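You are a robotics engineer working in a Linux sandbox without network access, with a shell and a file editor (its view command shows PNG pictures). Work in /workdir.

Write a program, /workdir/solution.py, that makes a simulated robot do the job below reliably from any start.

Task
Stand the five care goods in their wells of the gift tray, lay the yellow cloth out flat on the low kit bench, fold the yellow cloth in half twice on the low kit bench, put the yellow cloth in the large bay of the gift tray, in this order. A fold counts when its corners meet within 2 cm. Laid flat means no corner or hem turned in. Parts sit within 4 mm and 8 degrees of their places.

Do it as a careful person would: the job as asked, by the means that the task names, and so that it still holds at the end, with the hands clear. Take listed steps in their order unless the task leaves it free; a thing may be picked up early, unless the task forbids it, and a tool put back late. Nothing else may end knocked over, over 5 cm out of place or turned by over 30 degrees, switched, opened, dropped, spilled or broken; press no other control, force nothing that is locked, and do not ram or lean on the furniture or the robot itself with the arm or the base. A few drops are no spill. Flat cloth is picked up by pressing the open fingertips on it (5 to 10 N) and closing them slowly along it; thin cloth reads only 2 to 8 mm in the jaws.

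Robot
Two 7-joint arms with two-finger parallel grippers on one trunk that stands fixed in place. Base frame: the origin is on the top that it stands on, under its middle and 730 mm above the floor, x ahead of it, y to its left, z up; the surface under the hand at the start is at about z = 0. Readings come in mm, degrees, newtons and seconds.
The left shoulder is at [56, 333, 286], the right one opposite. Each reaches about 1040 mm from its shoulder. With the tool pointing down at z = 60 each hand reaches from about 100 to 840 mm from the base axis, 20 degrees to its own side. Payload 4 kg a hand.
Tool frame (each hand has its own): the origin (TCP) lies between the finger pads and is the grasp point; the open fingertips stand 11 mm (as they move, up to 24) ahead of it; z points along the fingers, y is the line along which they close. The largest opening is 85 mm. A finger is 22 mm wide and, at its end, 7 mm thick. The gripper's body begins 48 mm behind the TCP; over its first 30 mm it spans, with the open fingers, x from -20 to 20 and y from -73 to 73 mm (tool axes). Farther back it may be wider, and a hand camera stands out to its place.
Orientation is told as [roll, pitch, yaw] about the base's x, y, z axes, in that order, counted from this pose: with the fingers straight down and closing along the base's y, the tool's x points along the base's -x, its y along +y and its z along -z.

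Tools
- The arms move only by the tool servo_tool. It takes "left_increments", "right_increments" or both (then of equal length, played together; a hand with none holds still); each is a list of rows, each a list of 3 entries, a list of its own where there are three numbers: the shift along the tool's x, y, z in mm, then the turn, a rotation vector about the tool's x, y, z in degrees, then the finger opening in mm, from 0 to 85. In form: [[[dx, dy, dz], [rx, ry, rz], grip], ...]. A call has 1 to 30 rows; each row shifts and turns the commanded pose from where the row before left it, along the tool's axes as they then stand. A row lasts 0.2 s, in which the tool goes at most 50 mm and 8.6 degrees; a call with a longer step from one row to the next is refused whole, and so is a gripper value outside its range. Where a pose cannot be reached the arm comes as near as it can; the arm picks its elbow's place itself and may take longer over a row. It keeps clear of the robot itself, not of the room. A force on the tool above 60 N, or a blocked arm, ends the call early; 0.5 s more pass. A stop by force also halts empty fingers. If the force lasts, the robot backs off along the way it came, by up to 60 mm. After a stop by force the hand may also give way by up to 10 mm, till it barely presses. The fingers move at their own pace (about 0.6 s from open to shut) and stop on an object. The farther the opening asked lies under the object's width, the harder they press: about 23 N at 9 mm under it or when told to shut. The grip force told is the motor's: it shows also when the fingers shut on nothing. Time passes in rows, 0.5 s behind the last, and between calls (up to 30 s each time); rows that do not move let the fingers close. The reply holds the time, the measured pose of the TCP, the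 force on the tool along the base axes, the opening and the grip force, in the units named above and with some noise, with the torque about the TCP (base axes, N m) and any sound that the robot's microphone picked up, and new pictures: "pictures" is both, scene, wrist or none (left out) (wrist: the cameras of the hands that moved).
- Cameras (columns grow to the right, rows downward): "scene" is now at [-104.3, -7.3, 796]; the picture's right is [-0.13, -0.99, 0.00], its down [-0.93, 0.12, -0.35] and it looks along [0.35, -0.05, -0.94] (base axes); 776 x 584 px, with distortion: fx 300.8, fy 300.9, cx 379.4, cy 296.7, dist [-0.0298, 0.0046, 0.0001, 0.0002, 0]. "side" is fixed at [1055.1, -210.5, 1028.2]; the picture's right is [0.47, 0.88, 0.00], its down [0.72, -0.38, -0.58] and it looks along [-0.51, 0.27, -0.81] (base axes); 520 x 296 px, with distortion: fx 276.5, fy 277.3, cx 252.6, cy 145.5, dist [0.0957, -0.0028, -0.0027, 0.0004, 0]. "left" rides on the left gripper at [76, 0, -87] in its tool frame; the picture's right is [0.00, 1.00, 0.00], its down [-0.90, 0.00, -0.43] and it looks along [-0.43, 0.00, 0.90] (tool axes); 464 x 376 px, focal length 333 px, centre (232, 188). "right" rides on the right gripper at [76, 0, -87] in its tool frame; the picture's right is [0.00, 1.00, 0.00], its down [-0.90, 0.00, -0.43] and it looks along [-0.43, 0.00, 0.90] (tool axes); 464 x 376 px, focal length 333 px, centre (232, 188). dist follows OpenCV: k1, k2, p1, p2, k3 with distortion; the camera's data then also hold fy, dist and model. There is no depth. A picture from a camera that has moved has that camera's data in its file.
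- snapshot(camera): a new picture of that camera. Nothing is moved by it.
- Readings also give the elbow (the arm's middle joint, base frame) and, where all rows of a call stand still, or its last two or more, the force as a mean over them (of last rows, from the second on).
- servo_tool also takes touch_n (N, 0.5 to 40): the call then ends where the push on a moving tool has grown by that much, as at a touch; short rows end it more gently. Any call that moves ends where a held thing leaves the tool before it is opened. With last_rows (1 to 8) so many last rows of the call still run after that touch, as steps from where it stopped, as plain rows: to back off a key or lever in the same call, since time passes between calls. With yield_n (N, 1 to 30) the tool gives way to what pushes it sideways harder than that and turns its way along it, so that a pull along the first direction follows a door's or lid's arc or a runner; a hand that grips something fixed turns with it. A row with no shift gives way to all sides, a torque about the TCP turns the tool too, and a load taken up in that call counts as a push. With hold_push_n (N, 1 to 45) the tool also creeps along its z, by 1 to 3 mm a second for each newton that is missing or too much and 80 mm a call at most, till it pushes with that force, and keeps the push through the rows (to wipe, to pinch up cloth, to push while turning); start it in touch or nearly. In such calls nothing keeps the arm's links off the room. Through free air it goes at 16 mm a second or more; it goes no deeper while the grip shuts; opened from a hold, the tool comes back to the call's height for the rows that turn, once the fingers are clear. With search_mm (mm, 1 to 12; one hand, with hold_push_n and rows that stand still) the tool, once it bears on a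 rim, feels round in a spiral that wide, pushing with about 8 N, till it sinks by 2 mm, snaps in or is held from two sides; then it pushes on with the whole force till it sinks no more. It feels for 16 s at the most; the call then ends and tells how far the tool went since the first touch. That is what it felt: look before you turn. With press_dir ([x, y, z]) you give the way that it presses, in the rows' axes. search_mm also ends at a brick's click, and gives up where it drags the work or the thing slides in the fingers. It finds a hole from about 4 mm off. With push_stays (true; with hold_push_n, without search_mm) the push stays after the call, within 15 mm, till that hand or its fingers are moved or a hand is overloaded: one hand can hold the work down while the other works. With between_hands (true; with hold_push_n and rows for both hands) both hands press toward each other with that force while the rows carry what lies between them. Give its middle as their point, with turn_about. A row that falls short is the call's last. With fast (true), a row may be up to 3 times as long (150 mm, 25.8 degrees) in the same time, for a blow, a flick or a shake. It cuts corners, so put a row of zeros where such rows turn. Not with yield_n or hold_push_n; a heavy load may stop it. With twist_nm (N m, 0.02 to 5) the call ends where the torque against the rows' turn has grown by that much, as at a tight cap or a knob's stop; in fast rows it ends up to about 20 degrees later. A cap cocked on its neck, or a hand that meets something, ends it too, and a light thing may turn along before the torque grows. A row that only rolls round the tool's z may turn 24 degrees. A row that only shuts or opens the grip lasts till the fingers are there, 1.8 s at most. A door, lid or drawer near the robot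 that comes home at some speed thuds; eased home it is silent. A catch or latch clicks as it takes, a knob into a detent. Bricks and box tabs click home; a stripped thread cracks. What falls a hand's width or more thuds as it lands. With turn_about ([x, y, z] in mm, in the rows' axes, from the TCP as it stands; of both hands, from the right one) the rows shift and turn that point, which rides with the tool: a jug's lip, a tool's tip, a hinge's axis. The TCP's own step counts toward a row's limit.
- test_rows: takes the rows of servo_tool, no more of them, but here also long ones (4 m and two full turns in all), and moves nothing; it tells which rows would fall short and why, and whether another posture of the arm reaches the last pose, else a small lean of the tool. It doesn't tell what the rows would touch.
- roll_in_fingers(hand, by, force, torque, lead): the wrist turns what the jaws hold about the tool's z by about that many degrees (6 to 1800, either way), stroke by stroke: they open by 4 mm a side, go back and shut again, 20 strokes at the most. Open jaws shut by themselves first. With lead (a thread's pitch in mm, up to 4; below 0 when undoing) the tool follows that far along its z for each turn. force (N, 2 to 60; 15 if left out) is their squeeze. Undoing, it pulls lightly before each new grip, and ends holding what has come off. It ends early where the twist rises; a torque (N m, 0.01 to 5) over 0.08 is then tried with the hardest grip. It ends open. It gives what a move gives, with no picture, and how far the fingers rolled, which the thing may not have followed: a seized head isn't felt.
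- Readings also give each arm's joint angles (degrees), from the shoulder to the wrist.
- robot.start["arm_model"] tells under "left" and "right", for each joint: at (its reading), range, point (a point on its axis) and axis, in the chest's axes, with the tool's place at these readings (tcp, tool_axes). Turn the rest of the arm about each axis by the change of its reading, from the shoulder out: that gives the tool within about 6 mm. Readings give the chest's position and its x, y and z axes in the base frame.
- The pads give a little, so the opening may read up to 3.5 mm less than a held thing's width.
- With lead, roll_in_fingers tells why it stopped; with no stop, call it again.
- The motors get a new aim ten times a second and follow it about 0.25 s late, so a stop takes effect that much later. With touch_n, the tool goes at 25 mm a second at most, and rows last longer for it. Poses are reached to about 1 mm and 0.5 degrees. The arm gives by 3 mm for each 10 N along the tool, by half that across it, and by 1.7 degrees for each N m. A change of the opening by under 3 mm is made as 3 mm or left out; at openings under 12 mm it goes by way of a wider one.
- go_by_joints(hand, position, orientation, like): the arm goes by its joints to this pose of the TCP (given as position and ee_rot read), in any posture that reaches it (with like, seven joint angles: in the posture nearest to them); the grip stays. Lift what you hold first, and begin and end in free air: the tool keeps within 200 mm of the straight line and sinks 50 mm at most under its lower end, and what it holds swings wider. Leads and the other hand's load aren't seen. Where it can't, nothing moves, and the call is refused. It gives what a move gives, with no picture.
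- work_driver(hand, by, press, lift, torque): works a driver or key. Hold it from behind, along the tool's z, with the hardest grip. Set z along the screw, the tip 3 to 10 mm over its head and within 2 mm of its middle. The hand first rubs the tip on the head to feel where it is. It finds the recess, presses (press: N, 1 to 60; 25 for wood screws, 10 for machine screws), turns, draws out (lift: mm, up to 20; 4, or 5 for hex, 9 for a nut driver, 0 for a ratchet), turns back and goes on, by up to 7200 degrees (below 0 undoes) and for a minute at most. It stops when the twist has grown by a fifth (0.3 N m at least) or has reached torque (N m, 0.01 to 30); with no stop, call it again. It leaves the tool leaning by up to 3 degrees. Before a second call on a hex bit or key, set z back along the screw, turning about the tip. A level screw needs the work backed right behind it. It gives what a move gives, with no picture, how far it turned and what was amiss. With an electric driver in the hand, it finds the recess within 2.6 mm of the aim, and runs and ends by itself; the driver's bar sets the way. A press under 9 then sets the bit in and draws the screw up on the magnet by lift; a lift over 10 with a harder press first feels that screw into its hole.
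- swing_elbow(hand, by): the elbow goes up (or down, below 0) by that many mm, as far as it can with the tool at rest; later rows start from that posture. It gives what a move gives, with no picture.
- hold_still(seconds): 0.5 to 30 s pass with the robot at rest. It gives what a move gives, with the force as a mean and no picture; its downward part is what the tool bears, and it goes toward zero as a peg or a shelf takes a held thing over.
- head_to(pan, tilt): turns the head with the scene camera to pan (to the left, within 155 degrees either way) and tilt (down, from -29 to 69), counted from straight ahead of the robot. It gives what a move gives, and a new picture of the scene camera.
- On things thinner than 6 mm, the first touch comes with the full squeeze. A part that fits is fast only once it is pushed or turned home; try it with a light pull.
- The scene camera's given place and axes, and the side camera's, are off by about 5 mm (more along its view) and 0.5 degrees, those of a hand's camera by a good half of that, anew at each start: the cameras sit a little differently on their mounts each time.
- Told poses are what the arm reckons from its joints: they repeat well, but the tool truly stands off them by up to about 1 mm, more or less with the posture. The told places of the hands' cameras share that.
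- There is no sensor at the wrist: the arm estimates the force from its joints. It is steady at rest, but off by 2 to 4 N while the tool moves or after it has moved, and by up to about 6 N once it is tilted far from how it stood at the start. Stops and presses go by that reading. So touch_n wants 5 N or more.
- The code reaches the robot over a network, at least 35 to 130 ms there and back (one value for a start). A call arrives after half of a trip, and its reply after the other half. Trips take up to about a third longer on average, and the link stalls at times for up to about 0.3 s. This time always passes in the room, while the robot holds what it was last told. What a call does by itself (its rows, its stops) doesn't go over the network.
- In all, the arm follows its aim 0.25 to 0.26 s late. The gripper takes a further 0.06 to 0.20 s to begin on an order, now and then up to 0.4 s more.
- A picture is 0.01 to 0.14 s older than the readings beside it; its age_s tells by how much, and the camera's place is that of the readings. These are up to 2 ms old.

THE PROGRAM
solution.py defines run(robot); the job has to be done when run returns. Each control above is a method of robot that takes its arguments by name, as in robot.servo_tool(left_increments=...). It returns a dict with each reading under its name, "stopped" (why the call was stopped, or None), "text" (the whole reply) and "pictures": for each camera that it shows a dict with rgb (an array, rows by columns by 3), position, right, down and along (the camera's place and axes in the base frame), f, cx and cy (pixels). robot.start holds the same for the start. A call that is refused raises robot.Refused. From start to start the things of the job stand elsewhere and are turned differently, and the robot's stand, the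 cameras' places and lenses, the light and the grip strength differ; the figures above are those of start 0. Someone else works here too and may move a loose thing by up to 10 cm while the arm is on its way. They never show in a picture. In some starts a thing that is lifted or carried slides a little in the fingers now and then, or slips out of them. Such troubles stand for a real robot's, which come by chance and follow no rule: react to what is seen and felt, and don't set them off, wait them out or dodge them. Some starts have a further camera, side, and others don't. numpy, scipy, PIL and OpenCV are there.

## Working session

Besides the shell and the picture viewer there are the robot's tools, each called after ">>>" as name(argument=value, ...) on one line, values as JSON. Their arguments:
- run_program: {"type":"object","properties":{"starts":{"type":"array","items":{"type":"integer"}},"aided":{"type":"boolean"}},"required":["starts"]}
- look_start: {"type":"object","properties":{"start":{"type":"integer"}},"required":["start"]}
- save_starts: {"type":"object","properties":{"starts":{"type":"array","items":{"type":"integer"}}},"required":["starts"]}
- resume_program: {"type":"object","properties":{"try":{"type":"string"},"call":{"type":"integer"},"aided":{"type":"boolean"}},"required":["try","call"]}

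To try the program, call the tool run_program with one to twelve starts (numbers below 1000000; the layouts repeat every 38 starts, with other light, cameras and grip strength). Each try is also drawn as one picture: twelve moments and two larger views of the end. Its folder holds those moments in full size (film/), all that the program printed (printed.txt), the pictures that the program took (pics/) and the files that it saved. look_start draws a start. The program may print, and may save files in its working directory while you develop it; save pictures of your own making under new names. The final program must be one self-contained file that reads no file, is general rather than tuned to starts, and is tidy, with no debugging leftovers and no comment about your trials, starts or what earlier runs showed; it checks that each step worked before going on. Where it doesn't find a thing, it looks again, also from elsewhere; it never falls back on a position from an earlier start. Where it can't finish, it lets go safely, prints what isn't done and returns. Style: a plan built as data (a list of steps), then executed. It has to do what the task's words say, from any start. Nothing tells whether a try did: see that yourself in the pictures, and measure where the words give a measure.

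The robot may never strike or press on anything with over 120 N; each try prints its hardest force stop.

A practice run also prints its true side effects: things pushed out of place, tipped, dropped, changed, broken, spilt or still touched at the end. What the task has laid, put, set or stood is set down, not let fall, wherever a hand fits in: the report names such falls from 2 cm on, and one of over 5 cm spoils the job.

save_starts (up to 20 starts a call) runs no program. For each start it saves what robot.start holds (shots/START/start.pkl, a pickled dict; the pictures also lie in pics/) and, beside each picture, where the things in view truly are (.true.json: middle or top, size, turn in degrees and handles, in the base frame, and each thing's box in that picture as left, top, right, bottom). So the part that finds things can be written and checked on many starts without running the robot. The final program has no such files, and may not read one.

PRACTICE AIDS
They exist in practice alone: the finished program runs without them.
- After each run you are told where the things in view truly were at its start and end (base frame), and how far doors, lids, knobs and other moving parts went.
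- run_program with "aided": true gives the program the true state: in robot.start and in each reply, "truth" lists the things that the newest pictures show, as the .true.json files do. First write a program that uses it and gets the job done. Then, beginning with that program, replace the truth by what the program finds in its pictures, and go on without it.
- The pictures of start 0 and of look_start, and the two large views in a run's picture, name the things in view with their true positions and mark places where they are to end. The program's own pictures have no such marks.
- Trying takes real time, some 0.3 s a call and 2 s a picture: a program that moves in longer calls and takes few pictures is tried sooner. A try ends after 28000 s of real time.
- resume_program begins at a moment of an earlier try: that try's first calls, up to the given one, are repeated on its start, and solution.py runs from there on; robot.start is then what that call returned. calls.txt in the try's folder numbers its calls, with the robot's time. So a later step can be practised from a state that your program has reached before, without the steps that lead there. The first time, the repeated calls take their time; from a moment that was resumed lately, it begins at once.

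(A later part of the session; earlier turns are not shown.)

```bash
cd /workdir; ls; ls dev | head -100; wc -l dev/{base,dbg,vis,find,goods,sheet,cloth,main}.py; cat dev/mk.sh
```

```text
__pycache__
dev
pics
runs
shots
solution.py
start0
a.png
b.png
base.py
base0.py
cloth.py
cloth_019.py
cloth_023.py
cloth_025.py
cloth_028.py
cloth_029.py
cloth_031.py
cloth_037.py
cloth_039.py
cloth_old.py
cols.pkl
data.py
dbg.py
e1.py
e2.py
e3.py
ed.py
find.py
goods.py
hv.py
last.sh
main.py
mis.pkl
mk.sh
mock.py
mont.py
poses.pkl
rv.py
sheet.py
sheet_old.py
st.sh
starts.py
sv.py
t1.py
t10.py
t11.py
t12.py
t13.py
t14.py
t15.py
t16.py
t17.py
t18.py
t19.py
t2.py
t20.py
t21.py
t22.py
t23.py
t24.py
t25.py
t26.py
t27.py
t28.py
t29.py
t3.py
t30.py
t31.py
t32.py
t33.py
t34.py
t35.py
t36.py
t37.py
t38.py
t39.py
t4.py
t40.py
t41.py
t42.py
t43.py
t44.py
t45.py
t46.py
t47.py
t48.py
t49.py
t5.py
t50.py
t51.py
t52.py
t53.py
t54.py
t55.py
t56.py
t57.py
t58.py
t59.py
t6.py
t60.py
t61.py
t62.py
t63.py
t64.py
t65.py
t66.py
   188 dev/base.py
    57 dev/dbg.py
   380 dev/vis.py
   150 dev/find.py
   407 dev/goods.py
   170 dev/sheet.py
   632 dev/cloth.py
    56 dev/main.py
  2040 total
#!/bin/bash
cd /workdir/dev; cat base.py dbg.py vis.py find.py goods.py sheet.py cloth.py "$@" > ../solution.py; python3 -m py_compile ../solution.py
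```

```bash
cd /workdir/dev; cat base.py dbg.py main.py
```

```text
import functools
import itertools
import math
from collections import namedtuple

import numpy as np
import cv2
from scipy.spatial.transform import Rotation

HANDS = ('left', 'right')
DOWN = np.diag([-1.0, 1.0, -1.0])
UP = np.array([0.0, 0.0, 1.0])
Posture = namedtuple('Posture', 'elbow reach lean twist bend roll')


def unit(v):
    v = np.asarray(v, float)
    return v / (np.linalg.norm(v) + 1e-12)


def cross(a, b):
    return np.array([a[1] * b[2] - a[2] * b[1], a[2] * b[0] - a[0] * b[2], a[0] * b[1] - a[1] * b[0]])


def angle_between(a, b):
    return math.degrees(math.acos(max(-1.0, min(1.0, unit(a) @ unit(b)))))


def rpy(roll, pitch, yaw):
    return Rotation.from_euler('xyz', [roll, pitch, yaw], degrees=True).as_matrix() @ DOWN


def turn(vector):
    return cv2.Rodrigues(np.radians(np.asarray(vector, float)))[0]


def turn_of(matrix):
    return Rotation.from_matrix(matrix).as_rotvec(degrees=True)


def heading(v):
    return math.degrees(math.atan2(v[1], v[0]))


def way(angle):
    return np.array([math.cos(math.radians(angle)), math.sin(math.radians(angle))])


def wrap(angle):
    return (angle + 180.0) % 360.0 - 180.0


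def at(xy, z):
    return np.array([xy[0], xy[1], z], float)


class Arms:
    UPPER, FORE, HAND = 421.0, 314.5, 309.5

    def __init__(self, robot):
        self.robot = robot
        self.now = robot.start
        self.grip = {h: 85.0 for h in HANDS}
        chest = np.array(robot.start['chest position'], float)
        self.shoulder = {h: chest + robot.start['arm_model'][h]['point'][1] for h in HANDS}

    def pose(self, hand):
        return np.array(self.now[hand + '_position'], float), rpy(*self.now[hand + '_ee_rot'])

    def width(self, hand):
        return self.now[hand + '_gripper_width']

    def posture(self, hand, p, R):
        """The arm's posture for a pose, with the elbow up."""
        line = p - self.HAND * R[:, 2] - self.shoulder[hand]
        reach = np.linalg.norm(line)
        d = min(reach, self.UPPER + self.FORE - 1)
        a = (self.UPPER ** 2 - self.FORE ** 2 + d * d) / (2 * d)
        e = unit(line)
        elbow = a * e + math.sqrt(max(self.UPPER ** 2 - a * a, 0)) * unit(UP - e * e[2])
        fore = unit(d * e - elbow)
        hinge = unit(cross(fore, R[:, 2]))
        return Posture(self.shoulder[hand] + elbow, reach, math.degrees(math.atan2(elbow[:2] @ unit(e[:2]), elbow[2])), angle_between(hinge, unit(cross(elbow, fore))),
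                       angle_between(fore, R[:, 2]), math.degrees(math.atan2(cross(hinge, -R[:, 1]) @ R[:, 2], -hinge @ R[:, 1])))

    def ease(self, hand, p, R, passing=False):
        """How far a pose lies inside what the arm can do; below 0 it is out of reach."""
        arm = self.posture(hand, p, R)
        return min((arm.reach - 255) / 4, (722 - arm.reach) / 4, arm.lean + 12 * passing, (100 - arm.twist) / 2, 2 * (arm.bend - 8), 113 - arm.bend,
                   99 if passing else 162 - abs(arm.roll))

    def apart(self, *poses):
        """The least gap between the two hands and forearms."""
        parts = [[0, 0, z, 47] for z in range(-125, -340, -35)] + [[78, y, -100, 22] for y in (-25, 25)]
        parts = np.array(parts + [[0, y, -68, 20] for y in (-50, 0, 50)] + [[-30, 0, -100, 23]])
        balls = []
        for hand, (p, R) in zip(HANDS, poses):
            fore = np.linspace(p - self.HAND * R[:, 2], self.posture(hand, p, R).elbow, 7)
            balls.append((np.vstack([p + parts[:, :3] @ R.T, fore]), np.concatenate([parts[:, 3], np.full(7, 55)])))
        (a, ra), (b, rb) = balls
        return (np.linalg.norm(a[:, None] - b, axis=-1) - ra[:, None] - rb).min()

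    def reached(self, hand, pose):
        p, R = self.pose(hand)
        return np.linalg.norm(p - pose[0]) < 6 and np.linalg.norm(turn_of(R.T @ pose[1])) < 4

    def go_by_joints(self, hand, p, R):
        """Goes to a pose high in the air, in the arm's usual posture."""
        side, here = 1 if hand == 'left' else -1, self.pose(hand)[0]
        self.go({hand: [(at(here, max(here[2], 220)),)]})
        like = [-side * heading(p - self.shoulder[hand]), 25, 0, 90, 0, 65, side * self.posture(hand, p, R).roll]
        try:
            self.now = self.robot.go_by_joints(hand=hand, position=list(map(float, p)), like=like,
                                               orientation=Rotation.from_matrix(R @ DOWN).as_euler('xyz', degrees=True).tolist())
        except self.robot.Refused:
            self.now = self.robot.swing_elbow(hand=hand, by=300)
        log('  ->', self.now[hand + '_joint angles'])

    def straighten(self, hand):
        """Brings an empty arm back to its usual posture if its elbow has swung out or its wrist has turned over."""
        joints = self.now[hand + '_joint angles']
        if joints[1] < -15 or abs(joints[2]) > 75 or joints[5] < 0:
            log('STRAIGHTEN', joints)
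            azimuth = heading(self.pose(hand)[0] - self.shoulder[hand])
            self.go_by_joints(hand, at(self.shoulder[hand][:2] + 420 * way(azimuth), 220), rpy(0, 0, azimuth + 180))

    def legs(self, hand, stops):
        """Splits a path into shifts, swings of the tool's axis and twists about it that the wrist can follow."""
        p, R = self.pose(hand)
        grip = self.grip[hand]
        roll = self.posture(hand, p, R).roll
        told = self.now[hand + '_joint angles'][6] * (1 if hand == 'left' else -1)
        roll = told + wrap(roll - told)
        legs = []
        for stop in stops:
            q, Q, g = (tuple(stop) + (None, None))[:3]
            q = p if q is None else np.asarray(q, float)
            Q = R if Q is None else Q
            grip = grip if g is None else min(g, 85)
            axis = np.cross(R[:, 2], Q[:, 2])
            swing = unit(axis) * math.degrees(math.atan2(np.linalg.norm(axis), R[:, 2] @ Q[:, 2]))
            twist = turn_of((turn(swing) @ R).T @ Q)[2]
            for t in np.linspace(0, 1, 13)[1:]:
                roll += wrap(self.posture(hand, p + t * (q - p), turn(t * swing) @ R @ turn([0, 0, t * twist])).roll - roll)
            if abs(roll) > 190 and abs(twist) > 1:
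                twist -= math.copysign(360, roll)
                roll -= math.copysign(360, roll)
            legs.append((p, R, q - p, swing, twist, grip))
            p, R = q, Q
        return legs

    def trace(self, hand, stops):
        """Poses along a path, from its first stop on."""
        return [(p + t * shift, turn(t * swing) @ R @ turn([0, 0, t * twist]))
                for p, R, shift, swing, twist, _ in self.legs(hand, stops)[1:]
                for t in np.linspace(0, 1, 4 + int(np.linalg.norm(shift) / 12 + math.hypot(np.linalg.norm(swing), twist) / 8))]

    def rows(self, paths, step, angle):
        legs = {h: self.legs(h, stops) for h, stops in paths.items()}
        counts = np.max([[max(1, math.ceil(np.linalg.norm(l[2]) / step),
                              math.ceil(math.hypot(np.linalg.norm(l[3]), l[4]) / angle)) for l in ls]
                         for ls in legs.values()], axis=0)
        rows = {}
        for hand, ls in legs.items():
            rows[hand] = []
            for (p, R, shift, swing, twist, grip), n in zip(ls, counts):
                before = R
                for i in range(1, n + 1):
                    after = turn(swing * i / n) @ R @ turn([0, 0, twist * i / n])
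                    rows[hand].append([(before.T @ shift / n).tolist(), turn_of(before.T @ after).tolist(), float(grip)])
                    before = after
        return rows

    def play(self, rows, pictures=None, **options):
        total = len(next(iter(rows.values())))
        for i in range(0, total, 30):
            part = {h + '_increments': r[i:i + 30] for h, r in rows.items()}
            if pictures and i + 30 >= total:
                part['pictures'] = pictures
            self.now = self.robot.servo_tool(**part, **options)
            for hand, r in rows.items():
                self.grip[hand] = r[min(i + 30, total) - 1][2]
            if self.now['stopped']:
                break
        return self.now['stopped']

    def go(self, paths, step=45.0, angle=8.3, **options):
        return self.play(self.rows(paths, step, angle), **options)

import time as _time
_T0 = _time.time()
def log(*a):
    with open('log.txt', 'a') as f:
        f.write(' '.join(str(np.round(x, 1).tolist()) if isinstance(x, (np.ndarray, float, np.floating)) else str(x) for x in a) + '\n')
def show(b, tag, hands=HANDS):
    L = b.now
    log(tag, f"t{L['clock']:.0f}/{_time.time()-_T0:.0f}", *[f"|{h[0]} {np.round(L[h+'_position']).astype(int).tolist()} {np.round(L[h+'_ee_rot']).astype(int).tolist()} F{np.round(L[h+'_wrist_force']).astype(int).tolist()} w{L[h+'_gripper_width']} g{L[h+'_grip_force']:.0f}" for h in hands], (L['stopped'] or '')[:60])
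def truth(b, name='yellow cloth'):
    for t in b.now.get('truth', []):
        if t['name'] == name: return t
def oc(b):
    t = truth(b)
    return (np.array(t['own_corners']).astype(int).tolist(), t['lies_open']) if t else None
NAMES={'tin':'tin of table wax','bottle':'small oil bottle','dauber':'turned wax dauber','stick':'blue filler stick','block':'red rubbing block'}
def err(bench,name,p,R):
    t=truth(bench.arms,NAMES[name])
    if p is None: return []
    return [p, round(lean_of(-R))]+(['err',p-t['centre'],t['tilt']] if t else [])

_play = Arms.play
def _traced(self, rows, pictures=None, **o):
    r = _play(self, rows, pictures, **o); L = self.now
    _traced.n += -(-len(next(iter(rows.values()))) // 30)
    with open('trace.txt', 'a') as f:
        f.write(f"{_traced.n} t{L['clock']:.0f} " + ' '.join(f"|{h[0]} {np.round(L[h+'_position']).astype(int).tolist()} {np.round(L[h+'_ee_rot']).astype(int).tolist()} F{np.round(L[h+'_wrist_force']).astype(int).tolist()} w{L[h+'_gripper_width']} q{np.round(L[h+'_joint angles']).astype(int).tolist()}".replace(', ', ',') for h in rows) + f" {list(o) or ''} {list(L['pictures']) or ''} {(L['stopped'] or '')[:90]}\n")
    return r
_traced.n = 0
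Arms.play = _traced

def dump(arms, move, held, mount, t):
    import pickle
    with open('held.pkl', 'ab') as f:
        pickle.dump(dict(name=move.name, held=held, mount=mount.copy(), truth=t, pic=arms.now['pictures']['left'], pose=arms.pose('left'), width=arms.width('left')), f)

def keep(arms, bench, sheet, where):
    import pickle
    with open('sheets.pkl', 'ab') as f:
        pickle.dump(dict(views=[v.raw for v in sheet.views], mount=bench.mount.copy(), where=where, floor=sheet.floor, truth=truth(arms), clock=arms.now['clock']), f)

WATCH = True
REPORT = []
def report(arms, step, ok):
    n = step.action.__name__
    log('STEP', n, ok, arms.now['clock'], _traced.n)
    k = dict(fill_wells='G', lay_flat='L', fold_once='A', fold_again='B', pack='P', check_wells='C').get(n)
    if not k: return
    t = truth(arms); v = int(arms.now['clock'])
    if k in 'ABP':
        v = ''
        if t and 'own_corners' in t:
            C = np.array(t['own_corners']); D = np.sort(np.linalg.norm(C[:, None] - C, axis=-1), axis=1); v = round(D[:, 1 if k == 'A' else 3].max())
    REPORT.append(f"{k}{v}{'' if ok else '!'}")
def stage(arms, tag, pics='scene', hands=HANDS):
    arms.play({h: [[[0, 0, 0], [0, 0, 0], arms.grip[h]]] for h in hands}, pictures=pics)
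    log('>', tag, oc(arms), [arms.width(h) for h in hands])


# ---------------------------------------------------------------- the job

# If a step fails, the job goes back to the step named as its fallback; with none it goes on, and with GIVE_UP it ends.
Step = namedtuple('Step', 'name action fallback')
GIVE_UP = 'give up'
PATIENCE = 1400


def plan_job(bench, packer, folder):
    flat = 'lay the cloth out flat'
    return [Step('find the tray', bench.survey, GIVE_UP),
            Step('stand the goods in their wells', packer.fill_wells, None),
            Step('find room for the cloth', folder.choose_place, None),
            Step(flat, folder.lay_flat, flat),
            Step('fold the cloth once', folder.fold_once, flat),
            Step('fold the cloth a second time', folder.fold_again, flat),
            Step('put the cloth in the large bay', folder.pack, flat),
            Step('see that the goods still stand in their wells', packer.check_wells, None)]


def attempt(action, robot):
    try:
        return bool(action())
    except (robot.Refused, ArithmeticError, ValueError, IndexError, KeyError, cv2.error) as trouble:
        import traceback; log('TROUBLE', traceback.format_exc())  #DBG
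        print('Interrupted:', trouble)
        return False


def run(robot):
    arms = Arms(robot)
    bench = Bench(arms)
    folder = Folder(arms, bench)
    plan = plan_job(bench, Packer(arms, bench), folder)
    names, done, index = [step.name for step in plan], set(), 0
    while index < len(plan):
        step = plan[index]
        worked = attempt(step.action, robot)
        report(arms, step, worked)  #DBG
        if worked:
            done.add(step.name)
        else:
            attempt(folder.clear_hands, robot)
        if worked or not step.fallback:
            index += 1
        elif step.fallback == GIVE_UP or arms.now['clock'] > PATIENCE:
            break
        else:
            index = names.index(step.fallback)
            done.difference_update(names[index:])
    attempt(folder.clear_hands, robot)
    left = [name for name in names if name not in done]
    print('Not done: ' + '; '.join(left) + '.' if left else 'The job is done.')
    print(*REPORT)  #DBG
```

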